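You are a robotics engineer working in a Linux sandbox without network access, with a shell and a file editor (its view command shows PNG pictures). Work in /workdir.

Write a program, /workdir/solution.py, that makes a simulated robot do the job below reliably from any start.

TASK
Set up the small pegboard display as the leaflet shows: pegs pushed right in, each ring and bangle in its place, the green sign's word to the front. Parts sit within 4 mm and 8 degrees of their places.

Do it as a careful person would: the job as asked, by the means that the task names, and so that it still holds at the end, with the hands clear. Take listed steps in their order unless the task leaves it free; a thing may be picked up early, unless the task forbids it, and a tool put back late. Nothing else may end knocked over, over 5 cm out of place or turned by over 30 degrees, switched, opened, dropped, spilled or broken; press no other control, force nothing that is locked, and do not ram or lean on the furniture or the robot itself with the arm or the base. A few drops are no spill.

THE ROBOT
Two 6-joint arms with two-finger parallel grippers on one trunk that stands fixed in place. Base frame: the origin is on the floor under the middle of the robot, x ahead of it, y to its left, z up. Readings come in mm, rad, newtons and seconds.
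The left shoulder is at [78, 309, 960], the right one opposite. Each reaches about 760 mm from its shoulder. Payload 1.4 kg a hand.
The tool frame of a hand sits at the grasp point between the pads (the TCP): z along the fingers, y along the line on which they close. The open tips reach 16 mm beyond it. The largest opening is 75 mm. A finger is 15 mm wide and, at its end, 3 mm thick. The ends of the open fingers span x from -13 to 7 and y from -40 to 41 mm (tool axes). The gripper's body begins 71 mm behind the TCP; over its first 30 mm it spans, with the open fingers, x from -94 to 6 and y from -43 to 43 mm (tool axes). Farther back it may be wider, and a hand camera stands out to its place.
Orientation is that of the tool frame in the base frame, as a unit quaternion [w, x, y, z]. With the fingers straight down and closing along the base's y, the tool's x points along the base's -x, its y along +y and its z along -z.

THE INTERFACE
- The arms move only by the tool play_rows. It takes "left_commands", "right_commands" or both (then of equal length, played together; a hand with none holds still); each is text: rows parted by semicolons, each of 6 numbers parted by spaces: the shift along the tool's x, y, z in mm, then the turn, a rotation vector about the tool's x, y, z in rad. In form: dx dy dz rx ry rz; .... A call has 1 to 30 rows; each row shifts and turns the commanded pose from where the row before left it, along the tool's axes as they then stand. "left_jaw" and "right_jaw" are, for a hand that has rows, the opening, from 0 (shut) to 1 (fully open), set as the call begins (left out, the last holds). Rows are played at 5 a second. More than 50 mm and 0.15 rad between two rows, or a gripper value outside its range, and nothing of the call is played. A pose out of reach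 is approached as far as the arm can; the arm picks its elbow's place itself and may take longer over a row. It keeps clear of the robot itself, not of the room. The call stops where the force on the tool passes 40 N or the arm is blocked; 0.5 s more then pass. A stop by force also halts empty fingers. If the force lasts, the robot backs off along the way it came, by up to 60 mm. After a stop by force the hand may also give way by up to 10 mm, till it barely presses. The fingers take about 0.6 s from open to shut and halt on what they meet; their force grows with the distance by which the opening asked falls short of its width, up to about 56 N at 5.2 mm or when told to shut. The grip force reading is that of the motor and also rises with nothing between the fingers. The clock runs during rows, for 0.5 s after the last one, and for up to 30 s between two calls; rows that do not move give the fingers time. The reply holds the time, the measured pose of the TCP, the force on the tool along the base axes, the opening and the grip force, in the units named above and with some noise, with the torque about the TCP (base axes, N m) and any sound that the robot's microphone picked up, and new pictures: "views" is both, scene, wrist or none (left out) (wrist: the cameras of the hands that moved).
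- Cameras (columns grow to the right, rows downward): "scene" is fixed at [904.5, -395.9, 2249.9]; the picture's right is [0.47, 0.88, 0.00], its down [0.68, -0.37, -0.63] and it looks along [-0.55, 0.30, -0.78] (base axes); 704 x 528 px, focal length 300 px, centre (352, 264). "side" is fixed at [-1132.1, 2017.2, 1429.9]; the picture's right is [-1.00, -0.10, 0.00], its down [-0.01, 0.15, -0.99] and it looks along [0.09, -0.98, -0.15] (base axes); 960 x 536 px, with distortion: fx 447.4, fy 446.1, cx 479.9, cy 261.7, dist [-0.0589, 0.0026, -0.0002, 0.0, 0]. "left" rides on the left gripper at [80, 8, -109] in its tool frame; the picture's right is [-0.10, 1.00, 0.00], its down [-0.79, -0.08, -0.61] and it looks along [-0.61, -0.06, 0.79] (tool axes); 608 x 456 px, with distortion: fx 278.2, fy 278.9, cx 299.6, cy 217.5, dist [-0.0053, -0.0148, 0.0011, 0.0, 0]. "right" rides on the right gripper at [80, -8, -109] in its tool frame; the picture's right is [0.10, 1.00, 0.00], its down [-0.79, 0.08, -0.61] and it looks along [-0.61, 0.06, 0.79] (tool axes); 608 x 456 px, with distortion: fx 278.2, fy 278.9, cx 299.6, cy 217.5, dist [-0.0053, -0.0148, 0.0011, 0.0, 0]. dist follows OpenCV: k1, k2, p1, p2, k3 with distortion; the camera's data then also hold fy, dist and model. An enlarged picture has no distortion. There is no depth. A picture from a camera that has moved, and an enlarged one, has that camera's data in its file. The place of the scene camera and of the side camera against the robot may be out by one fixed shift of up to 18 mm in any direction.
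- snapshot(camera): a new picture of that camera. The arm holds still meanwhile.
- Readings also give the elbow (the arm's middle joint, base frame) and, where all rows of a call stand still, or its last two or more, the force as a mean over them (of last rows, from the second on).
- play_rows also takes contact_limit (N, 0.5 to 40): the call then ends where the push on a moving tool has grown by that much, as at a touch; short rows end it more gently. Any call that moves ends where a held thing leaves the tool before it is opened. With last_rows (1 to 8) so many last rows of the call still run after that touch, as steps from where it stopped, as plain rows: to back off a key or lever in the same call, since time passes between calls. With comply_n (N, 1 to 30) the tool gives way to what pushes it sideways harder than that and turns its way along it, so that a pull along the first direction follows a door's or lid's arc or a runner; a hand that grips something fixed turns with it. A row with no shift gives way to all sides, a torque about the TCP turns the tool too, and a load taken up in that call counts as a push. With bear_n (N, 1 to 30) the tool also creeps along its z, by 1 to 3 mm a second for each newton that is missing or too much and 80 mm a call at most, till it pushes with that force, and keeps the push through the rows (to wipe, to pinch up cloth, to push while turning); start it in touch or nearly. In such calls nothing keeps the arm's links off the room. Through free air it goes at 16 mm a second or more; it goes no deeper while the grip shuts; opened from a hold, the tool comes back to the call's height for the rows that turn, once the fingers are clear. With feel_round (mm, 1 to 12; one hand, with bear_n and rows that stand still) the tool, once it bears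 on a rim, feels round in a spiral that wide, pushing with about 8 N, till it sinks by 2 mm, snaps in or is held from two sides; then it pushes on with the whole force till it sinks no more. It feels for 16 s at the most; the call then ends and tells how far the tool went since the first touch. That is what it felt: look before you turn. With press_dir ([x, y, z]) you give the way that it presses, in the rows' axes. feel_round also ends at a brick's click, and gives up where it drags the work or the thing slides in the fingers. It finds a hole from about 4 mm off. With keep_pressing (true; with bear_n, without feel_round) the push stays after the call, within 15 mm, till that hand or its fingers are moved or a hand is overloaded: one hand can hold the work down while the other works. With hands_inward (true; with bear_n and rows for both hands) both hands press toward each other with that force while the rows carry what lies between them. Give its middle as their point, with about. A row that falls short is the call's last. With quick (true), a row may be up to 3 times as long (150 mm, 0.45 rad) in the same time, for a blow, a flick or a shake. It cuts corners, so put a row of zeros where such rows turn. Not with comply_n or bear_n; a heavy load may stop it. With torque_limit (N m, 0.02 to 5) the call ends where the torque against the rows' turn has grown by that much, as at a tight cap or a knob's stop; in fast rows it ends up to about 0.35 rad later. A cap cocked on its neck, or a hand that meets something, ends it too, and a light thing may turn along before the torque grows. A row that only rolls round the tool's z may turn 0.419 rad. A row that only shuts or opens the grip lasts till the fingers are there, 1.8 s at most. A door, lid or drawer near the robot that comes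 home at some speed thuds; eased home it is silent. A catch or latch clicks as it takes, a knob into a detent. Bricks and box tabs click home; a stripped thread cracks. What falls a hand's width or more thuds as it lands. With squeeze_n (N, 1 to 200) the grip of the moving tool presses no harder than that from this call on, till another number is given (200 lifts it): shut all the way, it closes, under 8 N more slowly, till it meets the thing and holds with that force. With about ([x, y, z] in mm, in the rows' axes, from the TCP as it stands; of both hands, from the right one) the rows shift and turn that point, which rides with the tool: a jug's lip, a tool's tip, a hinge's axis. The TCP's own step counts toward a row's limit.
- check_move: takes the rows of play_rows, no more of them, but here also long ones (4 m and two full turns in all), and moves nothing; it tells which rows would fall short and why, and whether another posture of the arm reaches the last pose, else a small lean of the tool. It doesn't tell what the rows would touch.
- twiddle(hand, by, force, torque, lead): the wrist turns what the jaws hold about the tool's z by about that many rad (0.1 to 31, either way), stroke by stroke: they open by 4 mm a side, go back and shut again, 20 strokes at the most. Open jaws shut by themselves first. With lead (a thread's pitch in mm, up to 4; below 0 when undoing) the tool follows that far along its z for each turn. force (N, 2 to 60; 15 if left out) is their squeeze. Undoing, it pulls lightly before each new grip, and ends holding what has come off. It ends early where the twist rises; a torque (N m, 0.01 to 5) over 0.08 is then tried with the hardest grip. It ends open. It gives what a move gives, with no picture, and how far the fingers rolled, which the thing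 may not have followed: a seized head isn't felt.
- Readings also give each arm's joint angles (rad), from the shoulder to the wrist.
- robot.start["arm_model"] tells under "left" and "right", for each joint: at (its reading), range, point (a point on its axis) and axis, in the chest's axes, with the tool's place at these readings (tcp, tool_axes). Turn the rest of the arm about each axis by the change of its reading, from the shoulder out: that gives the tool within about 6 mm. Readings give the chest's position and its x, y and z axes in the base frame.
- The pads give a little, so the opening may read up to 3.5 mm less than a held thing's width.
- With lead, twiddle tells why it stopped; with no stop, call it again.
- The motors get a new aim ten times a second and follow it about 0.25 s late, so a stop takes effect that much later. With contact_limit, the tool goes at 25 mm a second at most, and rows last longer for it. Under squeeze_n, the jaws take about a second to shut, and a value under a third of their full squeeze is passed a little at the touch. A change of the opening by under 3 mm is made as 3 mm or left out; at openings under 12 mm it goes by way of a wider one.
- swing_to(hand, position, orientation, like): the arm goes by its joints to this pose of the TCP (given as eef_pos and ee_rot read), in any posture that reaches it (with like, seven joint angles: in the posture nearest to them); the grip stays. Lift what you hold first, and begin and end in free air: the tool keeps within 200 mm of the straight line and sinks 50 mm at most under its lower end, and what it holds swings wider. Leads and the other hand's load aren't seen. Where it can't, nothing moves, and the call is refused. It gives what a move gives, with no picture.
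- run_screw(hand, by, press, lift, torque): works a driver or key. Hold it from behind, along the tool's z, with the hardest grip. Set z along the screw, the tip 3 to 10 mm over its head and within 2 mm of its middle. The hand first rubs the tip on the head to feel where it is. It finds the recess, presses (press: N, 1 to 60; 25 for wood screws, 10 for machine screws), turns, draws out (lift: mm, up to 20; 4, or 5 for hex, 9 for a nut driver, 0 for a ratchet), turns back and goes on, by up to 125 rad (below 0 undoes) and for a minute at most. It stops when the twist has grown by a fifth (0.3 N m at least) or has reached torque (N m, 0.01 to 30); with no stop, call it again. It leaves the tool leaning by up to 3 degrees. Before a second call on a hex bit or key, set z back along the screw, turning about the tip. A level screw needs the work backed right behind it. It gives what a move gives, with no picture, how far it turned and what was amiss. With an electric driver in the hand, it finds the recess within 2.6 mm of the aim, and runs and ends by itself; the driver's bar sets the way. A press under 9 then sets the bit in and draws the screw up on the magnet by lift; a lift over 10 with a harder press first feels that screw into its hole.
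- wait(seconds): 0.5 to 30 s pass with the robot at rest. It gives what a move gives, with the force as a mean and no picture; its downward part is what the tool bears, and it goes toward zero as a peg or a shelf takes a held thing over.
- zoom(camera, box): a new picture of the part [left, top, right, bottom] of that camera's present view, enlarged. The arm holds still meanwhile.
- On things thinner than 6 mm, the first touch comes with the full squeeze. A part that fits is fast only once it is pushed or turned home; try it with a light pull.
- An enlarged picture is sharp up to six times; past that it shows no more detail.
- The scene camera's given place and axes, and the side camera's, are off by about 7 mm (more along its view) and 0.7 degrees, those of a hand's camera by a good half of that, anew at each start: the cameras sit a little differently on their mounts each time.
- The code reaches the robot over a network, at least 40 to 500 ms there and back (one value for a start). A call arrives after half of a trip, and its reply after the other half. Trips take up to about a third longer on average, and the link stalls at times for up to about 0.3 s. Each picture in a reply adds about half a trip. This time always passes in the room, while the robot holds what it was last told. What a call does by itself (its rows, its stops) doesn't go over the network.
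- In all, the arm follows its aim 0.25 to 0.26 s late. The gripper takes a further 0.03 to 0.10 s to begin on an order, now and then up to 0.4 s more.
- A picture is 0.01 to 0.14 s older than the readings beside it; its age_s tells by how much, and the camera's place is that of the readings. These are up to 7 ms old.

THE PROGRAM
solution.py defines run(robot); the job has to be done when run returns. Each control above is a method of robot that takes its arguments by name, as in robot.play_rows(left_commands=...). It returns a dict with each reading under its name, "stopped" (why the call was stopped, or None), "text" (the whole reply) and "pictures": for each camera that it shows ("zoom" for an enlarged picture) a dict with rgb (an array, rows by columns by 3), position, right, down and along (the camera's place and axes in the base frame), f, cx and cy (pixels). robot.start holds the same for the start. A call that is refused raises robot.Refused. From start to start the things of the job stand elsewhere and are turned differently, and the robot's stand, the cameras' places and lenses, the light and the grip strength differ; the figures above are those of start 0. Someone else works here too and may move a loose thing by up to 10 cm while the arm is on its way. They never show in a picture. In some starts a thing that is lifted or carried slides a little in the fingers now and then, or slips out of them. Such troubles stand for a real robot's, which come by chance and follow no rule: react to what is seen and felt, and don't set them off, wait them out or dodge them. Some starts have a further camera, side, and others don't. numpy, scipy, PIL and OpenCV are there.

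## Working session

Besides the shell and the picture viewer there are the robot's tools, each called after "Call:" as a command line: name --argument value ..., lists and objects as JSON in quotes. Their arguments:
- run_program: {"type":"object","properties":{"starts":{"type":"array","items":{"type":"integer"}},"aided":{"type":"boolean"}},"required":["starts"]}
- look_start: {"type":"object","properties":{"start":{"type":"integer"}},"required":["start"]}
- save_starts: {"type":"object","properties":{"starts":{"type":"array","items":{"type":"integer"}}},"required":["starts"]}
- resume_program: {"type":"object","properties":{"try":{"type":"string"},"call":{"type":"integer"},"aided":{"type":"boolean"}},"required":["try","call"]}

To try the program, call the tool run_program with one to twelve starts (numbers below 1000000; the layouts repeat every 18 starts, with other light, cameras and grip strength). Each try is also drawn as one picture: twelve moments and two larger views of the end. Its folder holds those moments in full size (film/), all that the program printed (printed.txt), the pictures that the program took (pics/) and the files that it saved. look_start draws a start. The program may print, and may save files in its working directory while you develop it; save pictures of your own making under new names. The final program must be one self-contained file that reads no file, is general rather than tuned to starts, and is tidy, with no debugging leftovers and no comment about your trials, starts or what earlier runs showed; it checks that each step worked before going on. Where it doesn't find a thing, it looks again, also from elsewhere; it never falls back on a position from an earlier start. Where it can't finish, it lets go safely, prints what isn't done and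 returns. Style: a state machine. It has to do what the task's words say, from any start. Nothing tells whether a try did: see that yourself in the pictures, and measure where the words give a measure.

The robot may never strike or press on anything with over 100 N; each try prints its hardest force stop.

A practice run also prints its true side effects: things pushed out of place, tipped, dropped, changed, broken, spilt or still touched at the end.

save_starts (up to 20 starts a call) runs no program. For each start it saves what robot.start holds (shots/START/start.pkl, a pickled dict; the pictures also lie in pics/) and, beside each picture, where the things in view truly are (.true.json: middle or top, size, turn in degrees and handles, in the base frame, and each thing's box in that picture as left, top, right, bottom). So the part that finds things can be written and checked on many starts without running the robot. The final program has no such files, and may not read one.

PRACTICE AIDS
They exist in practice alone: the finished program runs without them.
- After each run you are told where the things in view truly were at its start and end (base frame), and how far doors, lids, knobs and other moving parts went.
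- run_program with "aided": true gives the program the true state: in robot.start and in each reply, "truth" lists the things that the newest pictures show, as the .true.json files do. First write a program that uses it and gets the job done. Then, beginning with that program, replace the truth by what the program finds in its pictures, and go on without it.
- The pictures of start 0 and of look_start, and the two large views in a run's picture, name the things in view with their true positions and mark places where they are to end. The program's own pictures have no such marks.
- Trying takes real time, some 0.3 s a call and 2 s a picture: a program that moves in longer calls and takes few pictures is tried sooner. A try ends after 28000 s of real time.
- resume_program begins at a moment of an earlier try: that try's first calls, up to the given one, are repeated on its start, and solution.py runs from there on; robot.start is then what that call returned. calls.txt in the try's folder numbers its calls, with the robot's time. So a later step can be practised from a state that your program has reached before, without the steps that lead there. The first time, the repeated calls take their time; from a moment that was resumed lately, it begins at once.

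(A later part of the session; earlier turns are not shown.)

```bash
cd /workdir; for s in 44 45 47 49 50 51 53 54; do echo "== $s"; grep -E "FAILED|TROUBLE|  ! " runs/060_start$s/log.txt | sed 's/  */ /g' | cut -c1-140 | grep -v "\['search'\]" | head -14; done; grep -h "sunk" runs/060_*/log.txt | awk '{gsub(/[][]/," "); if ($3>10) {y+=$5; x+=$4; n++; yy+=$5*$5} else if ($3<2.9) {m++; z+=$6}} END {print n,x/n,y/n,sqrt(yy/n),m,z/m}'
```

```text
== 44
[204] ! left stopped in row 9 (left hand): the held thing left the tool; the commanded pose is now the measured one stopped in row 9 (left h
[204] TROUBLE the left arm was held up ['pick', 'withdraw', 'move']
[366] TROUBLE the peg is off by 4.9 mm and 3 degrees ['check']
[634] TROUBLE the peg is off by 4.5 mm and 3 degrees ['check']
[997] TROUBLE no free way for the left arm ['place', 'travel', 'go', 'route']
[1077] TROUBLE the ring does not come to rest over its place ['place', 'lower']
[1130] sight board FAILED sup 1.00/1.00 n 21 d [ 0.2 -0.4 -0.1] [ 0. -0.1 0.1] err [ 0.1 -1.1 -0.1]
[1133] sight board FAILED sup 0.93/0.93 n 15 d [0.5 0.4 0. ] [-0.1 0.3 0.1] err [ 0.4 -0.3 0. ]
[1133] sight cone held FAILED sup 0.00/0.00 n 0 d [0. 0. 0.] [0. 0. 0.] err [-0.6 -0. 1. ]
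[1133] sight cone held FAILED sup 0.00/0.00 n 0 d [0. 0. 0.] [0. 0. 0.] err [-0.6 -0. 1. ]
[1137] sight board FAILED sup 1.00/1.00 n 20 d [ 1.1 0.7 -0.1] [-0.1 0.3 0.1] err [ 1. -0. -0.1]
[1137] sight cone held FAILED sup 0.00/0.00 n 0 d [0. 0. 0.] [0. 0. 0.] err [0.5 0.2 0.3]
[1137] sight cone held FAILED sup 0.00/0.00 n 0 d [0. 0. 0.] [0. 0. 0.] err [0.5 0.2 0.3]
[1149] sight cone FAILED sup 0.69/0.69 n 13 d [ 1.1 -0.9 0. ] [ 0.1 -0.2 -0. ] err [ 0.6 -1.6 1. ]
== 45
[691] sight cone held FAILED sup 0.82/0.82 n 11 d [-0.1 -0.1 -0.1] [-0.3 -0.6 -0.2] err [ 0.3 -0.9 0.5]
[691] sight cone held FAILED sup 0.82/0.82 n 11 d [-0.1 -0.1 -0.1] [-0.3 -0.6 -0.1] err [ 0.3 -0.9 0.5]
[978] sight board FAILED sup 0.31/0.54 n 104 d [0.8 0.7 0.1] [-0. 0. -0.] err [-0.8 1.3 0.3]
[978] TROUBLE the board is not where it was ['place', 'observe']
== 47
[277] TROUBLE the peg is off by 3.7 mm and 2 degrees ['check']
[295] sight board FAILED sup 0.14/0.21 n 87 d [-1.9 -2.4 0.2] [-0.2 0.2 -0.2] err [ 6.7 -5.1 -0.4]
[295] TROUBLE the board is not where it was ['place', 'observe']
== 49
[115] ! left stopped in row 22 (left hand): the held thing left the tool; the commanded pose is now the measured one heard: thud stopped in 
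[115] TROUBLE the left arm was held up on its way ['place', 'travel', 'go']
[175] sight foot FAILED sup 0.25/0.38 n 158 d [-5.1 1.8 -0.3] [ 0.3 0.3 -3.3] err [ 8. -2. -0.1]
[175] TROUBLE the foot is not where it was ['check', 'observe']
== 50
[960] sight board FAILED sup 0.83/1.00 n 12 d [1.1 1.2 0. ] [-0. 0.1 0.2] err [ 0.5 0.5 -0.1]
[963] sight board FAILED sup 0.93/1.00 n 15 d [0.8 0.9 0.1] [-0.1 0.4 0.1] err [ 0.2 0.2 -0.1]
[963] sight cone held FAILED sup 0.00/0.00 n 0 d [0. 0. 0.] [0. 0. 0.] err [ 1.1 0.6 -0.9]
[963] sight cone held FAILED sup 0.00/0.00 n 0 d [0. 0. 0.] [0. 0. 0.] err [ 1.1 0.6 -0.9]
[1010] TROUBLE the orange is off by 3.1 mm and 2 degrees ['check']
[1050] TROUBLE the orange is off by 3.3 mm and 2 degrees ['check']
[1156] TROUBLE the pink is off by 4.1 mm and 2 degrees ['check']
[1211] sight board FAILED sup 0.34/0.59 n 71 d [-0.8 0.7 -0.2] [-0. 0.1 0.2] err [ 0.4 -0.8 -0.6]
[1211] TROUBLE the board is not where it was ['place', 'observe']
== 51
[856] sight cone held FAILED sup 0.00/0.00 n 0 d [0. 0. 0.] [0. 0. 0.] err [-0.3 -1.6 0.9]
[856] sight cone held FAILED sup 0.00/0.00 n 0 d [0. 0. 0.] [0. 0. 0.] err [-0.3 -1.6 0.9]
[861] sight cone held FAILED sup 0.00/0.00 n 0 d [0. 0. 0.] [0. 0. 0.] err [ 0.1 -1.3 0.2]
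[861] sight cone held FAILED sup 0.00/0.00 n 0 d [0. 0. 0.] [0. 0. 0.] err [ 0.1 -1.3 0.2]
[880] sight cone FAILED sup 0.00/0.00 n 0 d [0. 0. 0.] [0. 0. 0.] err [-3. -1.6 -0.8]
[880] sight cone FAILED sup 0.00/0.00 n 0 d [0. 0. 0.] [0. 0. 0.] err [-3. -1.6 -0.8]
[1007] sight purple held FAILED sup 0.27/0.35 n 148 d [-5. -0.8 -0.7] [-3.1 0.4 1.9] err [-1.5 -3.6 -3. ]
[1028] TROUBLE no hand can take the sign ['pick']
[1028] TROUBLE no hand can take the sign ['pick']
[1028] TROUBLE no hand can take the sign ['pick']
[1028] TROUBLE no hand can take the sign ['pick']
== 53
[500] TROUBLE no hand can take the peg ['pick']
[500] TROUBLE no hand can take the peg ['pick']
[500] TROUBLE no hand can take the peg ['pick']
[500] TROUBLE no hand can take the peg ['pick']
== 54
[562] sight peg FAILED sup 0.25/0.35 n 198 d [-2.9 3. -0.2] [-0. -0. 7.4] err [ 1.7 -2. 0.1]
[562] TROUBLE the peg is not where it was ['pick', 'approach']
[749] TROUBLE the ring does not come to rest over its place ['place', 'lower']
[769] TROUBLE the ring does not come to rest over its place ['place', 'lower']
[946] sight cone held FAILED sup 0.00/0.00 n 0 d [0. 0. 0.] [0. 0. 0.] err [1.1 1.2 1.1]
[946] sight cone held FAILED sup 0.00/0.00 n 0 d [0. 0. 0.] [0. 0. 0.] err [1.1 1.2 1.1]
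[956] sight cone FAILED sup 0.00/0.00 n 0 d [0. 0. 0.] [0. 0. 0.] err [ 1.6 -0.8 -0.3]
[956] sight cone FAILED sup 0.00/0.00 n 0 d [0. 0. 0.] [0. 0. 0.] err [ 1.6 -0.8 -0.3]
[1028] TROUBLE the teal is off by 4.2 mm and 7 degrees ['check']
[1140] TROUBLE the purple is off by 3.2 mm and 7 degrees ['check']
[1175] sight board FAILED sup 0.47/0.51 n 106 d [-0.8 -0.5 0. ] [-0. -0. 0.] err [ 0.3 -0.8 -0.3]
[1175] TROUBLE the board is not where it was ['place', 'observe']
39 0.357692 -0.365385 0.89534 34 0.404412
```

```bash
cd /workdir && wc -l dev/*.py && cat dev/core.py
```

```text
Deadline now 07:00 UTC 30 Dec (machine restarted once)
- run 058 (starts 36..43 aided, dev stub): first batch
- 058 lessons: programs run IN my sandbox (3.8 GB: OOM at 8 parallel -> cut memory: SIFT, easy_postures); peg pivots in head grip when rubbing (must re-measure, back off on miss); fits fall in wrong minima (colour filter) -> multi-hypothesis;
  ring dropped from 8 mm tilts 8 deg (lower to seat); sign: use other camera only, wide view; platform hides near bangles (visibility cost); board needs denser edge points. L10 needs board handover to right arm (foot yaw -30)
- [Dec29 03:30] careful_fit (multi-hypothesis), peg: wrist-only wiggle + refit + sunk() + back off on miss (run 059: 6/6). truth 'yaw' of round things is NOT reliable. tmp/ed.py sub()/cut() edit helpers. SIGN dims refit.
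   315 dev/act.py
   218 dev/cal.py
   579 dev/core.py
   122 dev/dbg.py
   190 dev/find.py
   525 dev/job.py
   557 dev/plan.py
    25 dev/rec.py
   253 dev/see.py
    39 dev/tmplook.py
    17 dev/tmpsurvey.py
    38 dev/tmpx.py
  2878 total
import cv2
import numpy as np
from scipy.optimize import least_squares
from scipy.spatial.transform import Rotation

TABLE = 740.0
UP = np.array([0.0, 0.0, 1.0])
CORNERS = np.array([(x, y, z) for x in (-1, 1) for y in (-1, 1) for z in (-1, 1)], float)


# ---------------------------------------------------------------- geometry

def pose(R=None, p=None):
    T = np.eye(4)
    if R is not None:
        T[:3, :3] = R
    if p is not None:
        T[:3, 3] = p
    return T


def shift(x=0.0, y=0.0, z=0.0):
    return pose(p=[x, y, z])


def rot(vector):
    return cv2.Rodrigues(np.asarray(vector, float))[0]


def log(R):
    return Rotation.from_matrix(R).as_rotvec()


def turn(axis, degrees):
    return pose(rot(np.eye(3)["xyz".index(axis)] * np.radians(degrees)))


def inv(T):
    return np.linalg.inv(T)


def apply(T, points):
    return np.asarray(points, float) @ T[:3, :3].T + T[:3, 3]


def moved(T, by):
    """The pose T shifted along the base axes."""
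    return pose(p=by) @ T


def unit(v):
    return v / np.maximum(np.linalg.norm(v, axis=-1, keepdims=True), 1e-9)


def wrap(angle):
    return (angle + np.pi) % (2 * np.pi) - np.pi


def yaw_of(T):
    return np.degrees(np.arctan2(T[1, 0], T[0, 0]))


def angle_between(a, b):
    return np.degrees(np.arccos(np.clip(unit(a) @ unit(b), -1, 1)))


def hand(heading, pitch, roll=0.0):
    """Tool orientation: fingers leaning by pitch from straight down toward the heading."""
    return turn("z", heading) @ turn("y", 180 - pitch) @ turn("z", roll)


def between(A, B, step=4.0, angle=0.03):
    """Poses on the straight way from A (left out) to B."""
    w, d = log(A[:3, :3].T @ B[:3, :3]), B[:3, 3] - A[:3, 3]
    n = max(1, int(np.ceil(max(np.linalg.norm(d) / step, np.linalg.norm(w) / angle))))
    return [pose(A[:3, :3] @ rot(w * k / n), A[:3, 3] + d * k / n) for k in range(1, n + 1)]


# ---------------------------------------------------------------- kinematics

JOINTS = [0, 1, 3, 4, 5, 6]
LOW = np.array([-2.5, -1.535, 0.30, -1.535, 0.035, -2.059])
HIGH = np.array([2.5, 2.059, 3.054, 1.535, 3.106, 2.059])
SHOULDER, UPPER, FOREARM, CRANK, WRIST, REACH, OFFSET = 20.0, 264.0, 252.2, 0.2402, 74.0, 166.4, 44.0


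def chain(base, q):
    """Joint points, joint axes and tool pose for joint angles q (..., 6) of an arm with this base pose."""
    q = np.asarray(q, float)
    c, s = np.cos(q[..., :1]), np.sin(q[..., :1])
    out, side = np.concatenate([c, s, 0 * c], -1), np.concatenate([-s, c, 0 * c], -1)

    def lean(a):
        return out * np.sin(a)[..., None] + UP * np.cos(a)[..., None]

    a = q[..., 1] + q[..., 2] + q[..., 3]
    shoulder = SHOULDER * out
    elbow = shoulder + UPPER * lean(q[..., 1])
    knuckle = elbow + FOREARM * lean(q[..., 1] + q[..., 2] - CRANK)
    z1, x1 = lean(a), lean(a + np.pi / 2)
    wrist = knuckle + WRIST * z1
    c, s = np.sin(q[..., 4:5]), -np.cos(q[..., 4:5])
    y1, z = side * c + z1 * s, z1 * c - side * s
    c, s = np.cos(q[..., 5:]), np.sin(q[..., 5:])
    x, y = x1 * c + y1 * s, y1 * c - x1 * s
    T = np.zeros(q.shape[:-1] + (4, 4))
    T[..., :3, :] = np.stack([x, y, z, wrist + REACH * z + OFFSET * x], -1)
    T[..., 3, 3] = 1
    points = np.stack([0 * out, shoulder, elbow, knuckle, wrist, wrist], -2)
    return apply(base, points), np.stack([UP + 0 * out, side, side, side, x1, z], -2) @ base[:3, :3].T, base @ T


def forward(base, q):
    return chain(base, q)[2]


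def jacobian(base, q, point=None):
    points, axes, T = chain(base, q)
    point = T[:3, 3] if point is None else point
    return np.vstack([np.cross(axes, point - points).T, axes.T])


def inverse(base, T):
    """Joint angles for tool poses T (..., 4, 4); out of reach they break the elbow's limit."""
    T = inv(base) @ T
    x, z = T[..., :3, 0], T[..., :3, 2]
    w = T[..., :3, 3] - REACH * z - OFFSET * x
    q0 = np.arctan2(w[..., 1], w[..., 0])
    out = np.stack([np.cos(q0), np.sin(q0), 0 * q0], -1)
    side = np.cross(UP, out)
    b = np.arcsin(np.clip(-(z * side).sum(-1), -1, 1))
    a = np.arctan2((z * out).sum(-1), z[..., 2])
    z1 = out * np.sin(a)[..., None] + UP * np.cos(a)[..., None]
    y1 = side * np.cos(b)[..., None] + z1 * np.sin(b)[..., None]
    q5 = np.arctan2((x * y1).sum(-1), (x * np.cross(side, z1)).sum(-1))
    k = w - WRIST * z1
    r, h = (k * out).sum(-1) - SHOULDER, k[..., 2]
    bend = np.arccos(np.clip((r * r + h * h - UPPER ** 2 - FOREARM ** 2) / (2 * UPPER * FOREARM), -1, 1))
    q1 = np.arctan2(r, h) - np.arctan2(FOREARM * np.sin(bend), UPPER + FOREARM * np.cos(bend))
    return np.stack([q0, q1, bend + CRANK, wrap(a - q1 - bend - CRANK), b + np.pi / 2, q5], -1)


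def slack(q):
    """Distance in rad from the nearest joint limit; the stretched elbow counts as one."""
    return np.minimum(q - LOW - [0, 0, 0.15, 0, 0.1, 0], HIGH - q - [0, 0, 0, 0, 0.1, 0]).min(-1)


def gravity(base, q):
    """Torque (N m) of the arm's own weight on each joint."""
    points, axes, T = chain(base, q)
    tool = T[..., :3, 3] - 30 * T[..., :3, 0] - 100 * T[..., :3, 2]
    middles = [(points[..., i, :] + points[..., i + 1, :]) / 2 for i in range(1, 5)] + [tool]
    torque = np.zeros(np.shape(q))
    for last, (mass, middle) in enumerate(zip((1.2, 1.0, 0.45, 0.4, 0.7), middles), 1):
        arm = np.cross(middle[..., None, :] - points, -9.81e-3 * mass * UP)
        torque += (arm * axes).sum(-1) * (np.arange(6) <= last)
    return torque


# ---------------------------------------------------------------- collision model

FIN = np.array([(-3, 12, 4), (2, 12, 4), (-8, 3, 5), (1, 3, 5), (-14, -9, 6), (0, -9, 6), (-22, -22, 7),
                (-2, -22, 7), (-32, -37, 9), (-3, -37, 9), (-50, -53, 11), (-27, -55, 11), (-5, -55, 11),
                (-82, -67, 12), (-62, -65, 12)], float)
PALM = np.array([(x, y, -82, 13) for x in (-82, -58, -32, -7) for y in (-31, 0, 31)]
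                + [(-44, 0, -115, 32), (-44, 0, -150, 32), (-44, 0, -180, 32), (-82, 0, -102, 15),
                   (20, 0, -105, 13), (55, 0, -115, 13), (96, 0, -126, 24)], float)


def hand_balls(gap):
    """Spheres (x, y, z, radius) in the tool frame that stand for the gripper and its camera."""
    fins = [np.c_[FIN[:, 0], s * (gap / 2 + FIN[:, 2] * 0.9 - 2), FIN[:, 1:]] for s in (-1, 1)]
    return np.vstack(fins + [PALM])


def arm_balls(base, q, balls):
    """Centres (..., n, 3) and radii of the arm's spheres together with the tool's spheres."""
    points, axes, T = chain(base, q)
    shoulder, elbow, knuckle, wrist = (points[..., i, :] for i in (1, 2, 3, 4))
    links = ([shoulder + (elbow - shoulder) * t for t in (0.1, 0.4, 0.7, 1.0)]
             + [elbow + (knuckle - elbow) * t for t in (0.25, 0.5, 0.75, 1.0)]
             + [wrist - 62 * axes[..., 4, :], (wrist + knuckle) / 2 - 45 * axes[..., 4, :]])
    tool = np.einsum("...ij,nj->...ni", T[..., :3, :3], balls[:, :3]) + T[..., None, :3, 3]
    return np.concatenate([np.stack(links, -2), tool], -2), np.r_[[45] * 4, [40] * 4, 42, 30, balls[:, 3]]


class Box:
    """A solid box, given by the pose of its middle and its half size."""

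    def __init__(self, T, half):
        self.pose, self.half = T, np.array(half, float)
        span = np.abs(T[:3, :3]) @ self.half
        self.low, self.high = T[:3, 3] - span, T[:3, 3] + span

    def beyond(self, local):
        return np.abs(local) - self.half

    def distance(self, points):
        d = self.beyond((points - self.pose[:3, 3]) @ self.pose[:3, :3])
        return np.linalg.norm(np.maximum(d, 0), axis=-1) + np.minimum(d.max(-1), 0)

    def balls(self, radius):
        """Spheres that fill the solid."""
        radius = min(radius, max(self.half))
        ticks = [np.linspace(-1, 1, int(np.ceil(max(h - radius, 0) * 1.6 / radius)) + 1) * max(h - radius, 0)
                 for h in self.half]
        grid = apply(self.pose, np.stack(np.meshgrid(*ticks), -1).reshape(-1, 3))
        return np.c_[grid, np.full(len(grid), radius)][self.distance(grid) < 0]

    def hides(self, eye, points):
        """Which points have the box between them and the eye."""
        start = apply(inv(self.pose), eye)
        way = apply(inv(self.pose), points) - start
        way = np.where(np.abs(way) < 1e-9, 1e-9, way)
        a, b = (-self.half - start) / way, (self.half - start) / way
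< truncated lines 271-340 >
... not None:
            self.way = np.clip(self.way + (q - self.read) / 0.003, -1, 1)
        self.read = q
        self.gap = reply[self.name + "_finger_gap"]
        self.force = np.array(reply.get(self.name + "_mean force", reply[self.name + "_force"]))

    def effort(self, q):
        """Joint torques (N m) for the forces that the tool is to exert: (point of the tool, force) by name."""
        points, axes, T = chain(self.base, q)
        torque = np.zeros(np.shape(q))
        for point, force in self.forces.values():
            torque += (np.cross((T[..., :3, :3] @ point + T[..., :3, 3])[..., None, :] - points, force) * axes).sum(-1)
        return torque / 1000

    def strain(self, q, way, effort=None):
        """The side of its backlash that each joint lies on, and the torque on it."""
        torque = gravity(self.base, q) - (self.effort(q) if effort is None else effort)
        return np.clip(torque / [0.1, 0.1, 0.1, 0.03, 0.03, 0.03] - way, -1, 1), torque

    def error(self, q, way, effort=None):
        side, torque = self.strain(q, way, effort)
        return self.offset + self.play * side + self.flex * torque

    def aim(self, read):
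        """The command under which the joints stay at these readings."""
        return read + self.bias + self.effort(read) / STIFFNESS

    @property
    def lag(self):
        """How far the command lies beyond what holds the joints where they are."""
        return inverse(self.stand, self.command) - self.aim(self.read)

    @property
    def q(self):
        return self.read + self.error(self.read, self.way)

    @property
    def pose(self):
        return forward(self.base, self.q)

    def to_read(self, q, way=0.0):
        return q - self.error(q, way)

    def solve(self, T):
        return inverse(self.base, T)

    def room(self, q):
        """How far true joint angles q are from the limits, which hold for the readings."""
        return slack(self.to_read(q))

    def clearances(self, q, solids, gap=None, load=None):
        """Distances (mm) of the arm and what it holds from the table, the trunk, its own shoulder and each solid."""
        balls = hand_balls(self.gap if gap is None else gap)
        centres, radii = arm_balls(self.base, q, np.vstack([balls, self.load if load is None else load]))
        table, others = (centres[..., 2] - radii).min(-1) - TABLE + 3, distances(centres, radii, solids)
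        centres, radii = arm_balls(self.stand, self.to_read(q), balls)
        own = np.linalg.norm(centres[..., 10:, None, :] - centres[..., None, :2, :], axis=-1) - radii[10:, None] - radii[:2]
        robot = [table, least_distance(centres[..., 4:, :], radii[4:] + 14 * (radii[4:] > 35), TRUNK), own.min((-1, -2))]
        return np.concatenate([np.stack(robot, -1), others], -1)

    def clearance(self, q, solids, gap=None, load=None):
        return self.clearances(q, solids, gap, load).min(-1)

    def apart(self, q, gap=None, load=None, other=None):
        """Least distance from the other arm."""
        load = self.load if load is None else load
        mine, r = arm_balls(self.base, q, np.vstack([hand_balls(self.gap if gap is None else gap), load]))
        o = self.other
        theirs, s = arm_balls(o.base, o.q if other is None else other, np.vstack([hand_balls(o.gap), o.load]))
        square = (mine ** 2).sum(-1)[..., None] + (theirs ** 2).sum(-1) - 2 * mine @ theirs.T
        return (np.sqrt(np.maximum(square, 0)) - r[:, None] - s).min((-1, -2))

    def route(self, goal, solids, margin=18.0, upright=None):
        """A free way through joint space to the goal, as a list of corners."""
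        start = self.q

        def free(q):
            return np.c_[self.clearances(q, solids), self.apart(q) - 15]

        ends = np.array([start, goal])
        near = free(ends) - 2
        if upright is not None:
            least_upright = min(0.9, (forward(self.base, ends)[:, 2, :3] @ upright).min() - 0.05)

        def advance(a, b):
            """The farthest free point on the straight way from a to b."""
            line = np.linspace(a, b, int(np.abs(b - a).max() / 0.025) + 2)
            for first in range(1, len(line), 24):
                q = line[first:first + 24]
                need = np.minimum(margin, (near + 60 * np.abs(q[:, None] - ends).max(-1, keepdims=True)).min(1))
                barred = np.any(free(q) < need, 1)
                if upright is not None:
                    barred |= forward(self.base, q)[:, 2, :3] @ upright < least_upright
                if barred.any():
                    return line[max(first + barred.argmax() - 3, 0)]
            return b

        def grow(tree, aim):
            way = min(tree, key=lambda w: np.linalg.norm((w[-1] - aim) * SWEEP))
            tree.append(way + [advance(way[-1], aim)])
            return tree[-1]

        def shortened(way):
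            """Leaves out the corners that are not needed."""
            if len(way) < 3:
                return way
            k = next(k for k in range(len(way) - 1, 0, -1) if k == 1 or advance(way[0], way[k]) is way[k])
            return way[:1] + shortened(way[k:])

        if advance(start, goal) is goal:
            return [goal]
        random = np.random.default_rng(self.routes)
        trees, self.routes = [[[start]], [[goal]]], self.routes + 1
        for spread in np.geomspace(0.15, 1.0, 24):
            vias = start + (goal - start) * random.uniform(0, 1, (60, 1)) + random.normal(0, spread, (60, 6))
            shifted = np.tile(forward(self.base, ends), (30, 1, 1))
            shifted[:, :3, 3] += random.normal((-50, 0, 120), 150, (60, 3)) * (spread + 0.15)
            vias = random.permutation(np.vstack([vias, self.solve(shifted)]))
            vias = vias[(self.room(vias) > 0.05) & (free(vias).min(1) > margin + 2)]
            for k, via in enumerate(vias[:30]):
                out = grow(trees[k % 2], via)
                back = grow(trees[1 - k % 2], out[-1])
                if back[-1] is out[-1]:
                    way = (out + back[-2::-1])[::1 - 2 * (k % 2)]
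                    halves = [q for a, b in zip(way, way[1:]) for q in (a, (a + b) / 2)]
                    return shortened(halves + [goal])[1:]
            margin = max(margin - 0.5, 10.0)
        raise Trouble("no free way for the %s arm" % self.name)

    def rows(self, commands):
        """Text rows that take the commanded pose through the given commanded joint angles."""
        text, self.played = [], [self.command]
        for T in forward(self.stand, np.clip(commands, LOW + 0.004, HIGH - 0.004)):
            step = inv(self.command) @ T
            row = np.r_[step[:3, 3].round(3), log(step[:3, :3]).round(6)]
            self.command = self.command @ pose(rot(row[3:]), row[:3])
            self.played.append(self.command)
            text.append(" ".join("%.6f" % v for v in row))
        return "; ".join(text)

    def spaced(self, commands, step, angle=0.12):
        """Commanded joint angles, evenly spaced so that no row is longer than the step."""
        path = [inverse(self.stand, self.command)]
        for q in commands:
            path += list(np.linspace(path[-1], q, int(np.abs(q - path[-1]).max() / 0.01) + 2)[1:])
        path = np.array(path)
        T = forward(self.stand, path)
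        travel = np.linalg.norm(np.diff(T[:, :3, 3], axis=0), axis=1) / step
        swing = np.linalg.norm(np.diff(T[:, :3, :3], axis=0), axis=(1, 2)) / np.sqrt(2) / angle
        length = np.r_[0, np.cumsum(np.maximum(np.maximum(travel, swing), np.abs(np.diff(path, axis=0)).max(1) / 0.15))]
        n = max(1, int(np.ceil(length[-1])))
        ticks = np.arange(1, n + 1, dtype=float)
        if n > 2:
            ticks = np.r_[0.4, ticks[:-1], n - 0.5, n - 0.15, n]
        return np.stack([np.interp(ticks * length[-1] / n, length, path[:, j]) for j in range(6)], -1)

    def send(self, commands, **options):
        """Plays commanded joint angles; tells whether all of them ran."""
        if "jaw" in options:
            options[self.name + "_jaw"] = float(np.clip(options.pop("jaw") / 75.0, 0, 1))
        for first in range(0, len(commands), 30):
            options[self.name + "_commands"] = self.rows(commands[first:first + 30])
            try:
                reply = self.robot.play_rows(**options)
            except self.robot.Refused as refusal:
                self.command = self.played[0]
                raise Trouble("the %s arm refuses: %s" % (self.name, refusal))
            if not self.take(reply):
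                return False
        return True

    def take(self, reply):
        self.update(reply)
        self.other.update(reply)
        self.reply = reply
        if reply["stopped"] or "reach" in reply["text"]:
            self.command, self.synchronous = forward(self.stand, self.read), False
            return False
        return True

    def synchronise(self):
        """After a stop the robot's commanded pose is known only roughly; this sets it to the one that is noted."""
        x, y, z, w = Rotation.from_matrix(self.command[:3, :3]).as_quat()
        try:
            reply = self.robot.swing_to(hand=self.name, position=self.command[:3, 3].tolist(), orientation=[w, x, y, z],
                                        like=self.reply[self.name + "_joint angles"])
        except self.robot.Refused:
            return
        self.synchronous = self.take(reply)

    def lead(self, path):
        """Commands for true joint angles: each joint is led by its friction in the way that it goes."""
        way, last, commands = self.way.copy(), self.q, []
        for q in path:
            way = np.clip(way + (q - last) / 0.003, -1, 1)
            last = q
            commands.append(self.aim(self.to_read(q, way)) + BAND * way)
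        return commands, way

    def follow(self, path, step=35.0, learn=0.5, **options):
        """Moves through true joint angles; tells whether it got to the end without a stop."""
        dense = [self.q]
        for q in path:
            dense += list(np.linspace(dense[-1], q, int(np.abs(q - dense[-1]).max() / 0.03) + 2)[1:])
        commands, way = self.lead(dense[1:])
        before = self.read
        if not self.send(self.spaced(commands, step), **options):
            return False
        sure = (np.abs(way) == 1) & (np.abs(self.read - before) > 0.01)
        self.bias += np.where(sure, learn * (self.lag - BAND * way), 0)
        self.way = np.where(sure, way, self.way)
        return True

    def line(self, goal, step=20.0, **options):
        """Moves the tool straight to a pose."""
        path = self.solve(np.array(between(self.pose, goal, 8.0, 0.05)))
        if self.room(path).min() < min(-0.02, self.room(self.q) - 0.02):
            raise Trouble("the %s arm does not reach" % self.name)
        return self.follow(path, step, **options)

    def go(self, goal, solids, step=40.0, **options):
        """Moves by a free way to a pose or to true joint angles."""
        goal = self.solve(goal) if np.ndim(goal) == 2 else np.asarray(goal, float)
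        if self.room(goal) < -0.02:
            raise Trouble("the %s arm does not reach" % self.name)
        self.escape(solids)
        if not self.follow(self.route(goal, solids, **options), step) or self.short_of(forward(self.base, goal)):
            raise Trouble("the %s arm was held up on its way" % self.name)
        if not self.synchronous and self.clearance(self.q, solids) > 15:
            self.synchronise()

    def short_of(self, goal):
        return np.linalg.norm(self.pose[:3, 3] - goal[:3, 3]) > 28

    def escape(self, solids):
        """Steps straight away from what the arm is touching or nearly touching."""
        for _ in range(4):
            T = self.pose
            ways = unit(np.array([UP, -T[:3, 2], UP - T[:3, 2], (-1, 0, 0), (-1, 0, 1), (0, 1, 1), (0, -1, 1), (1, 0, 1)]))
            q = self.solve(np.array([[moved(T, d * way) for d in (0, 5, 10, 16)] for way in ways]))
            free = np.minimum(self.clearance(q, solids), 12) - 100 * (self.room(q) < min(0, self.room(self.q)) - 0.01)
            k = int(free.sum(1).argmax())
            if free[k, 0] > 3 or free[k, -1] < free[k, 0] + 2 or not self.line(moved(T, 16 * ways[k]), 8.0):
                return

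    def rest(self, rows=0, **options):
        """Takes the lead off all joints, so that friction holds the arm where it is, and waits for some rows."""
        return self.send(list(self.spaced([self.aim(self.read)], 10.0)) + [self.aim(self.read)] * rows, **options)

    def settle(self, goal, point=(0, 0, 0), tolerance=0.7, lever=40.0, weights=None, tries=14):
        """Nudges single joints until a point of the tool is where the goal pose has it."""
        scale = np.diag([1, 1, 1, lever, lever, lever])
        if weights is not None:
            scale[:3, :3] = weights
        extra, misses = np.full(6, -0.002), []
        for _ in range(tries):
            T = self.pose
            here = apply(T, point)
            miss = scale @ np.r_[apply(goal, point) - here, log(goal[:3, :3] @ T[:3, :3].T)]
            misses.append(np.linalg.norm(miss))
            if misses[-1] < tolerance or (len(misses) > 4 and min(misses[-4:]) > max(0.8 * misses[-5], 2.0)):
                break
            rows = scale @ jacobian(self.base, self.q, here)
            choices = []
            for mask in SUBSETS:
                step = np.zeros(6)
                step[mask] = np.linalg.lstsq(rows[:, mask], miss, rcond=None)[0]
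                noise = (0.0012 * np.linalg.norm(rows[:, mask])) ** 2
                choices.append((np.sum((miss - rows @ step) ** 2) + 0.5 * noise + 1e3 * step @ step, step))
            step = min(choices, key=lambda c: c[0])[1]
            way, before = np.sign(step), self.read
            backlash = self.error(before, np.where(way == 0, self.way, way)) - self.error(before, self.way)
            command = self.aim(before + step - backlash) + way * (BAND + extra)
            if not self.send(self.spaced([command], 10.0)):
                return np.inf
            went = (self.read - before) * way
            short = np.abs(step - backlash) - went
            extra += np.where(way != 0, np.clip(np.where(went < 0.0005, 0.002, 0.5 * short), -0.002, 0.003), 0)
            self.bias += np.where((way != 0) & (went > 0.001), 0.25 * (self.lag - BAND * way), 0)
        else:
            T = self.pose
            miss = scale @ np.r_[apply(goal, point) - apply(T, point), log(goal[:3, :3] @ T[:3, :3].T)]
        return np.linalg.norm(miss)

    def grip(self, gap, squeeze=200, rows=5):
        """Sets the fingers while the arm stands still."""
        self.rest(rows, jaw=gap, squeeze_n=squeeze)


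SUBSETS = [np.array([bool(n >> j & 1) for j in range(6)]) for n in range(1, 64)]


def camera_pose(picture):
    axes = np.array([picture["right"], picture["down"], picture["along"]]).T
    return pose(Rotation.from_matrix(axes).as_matrix(), picture["position"])
```

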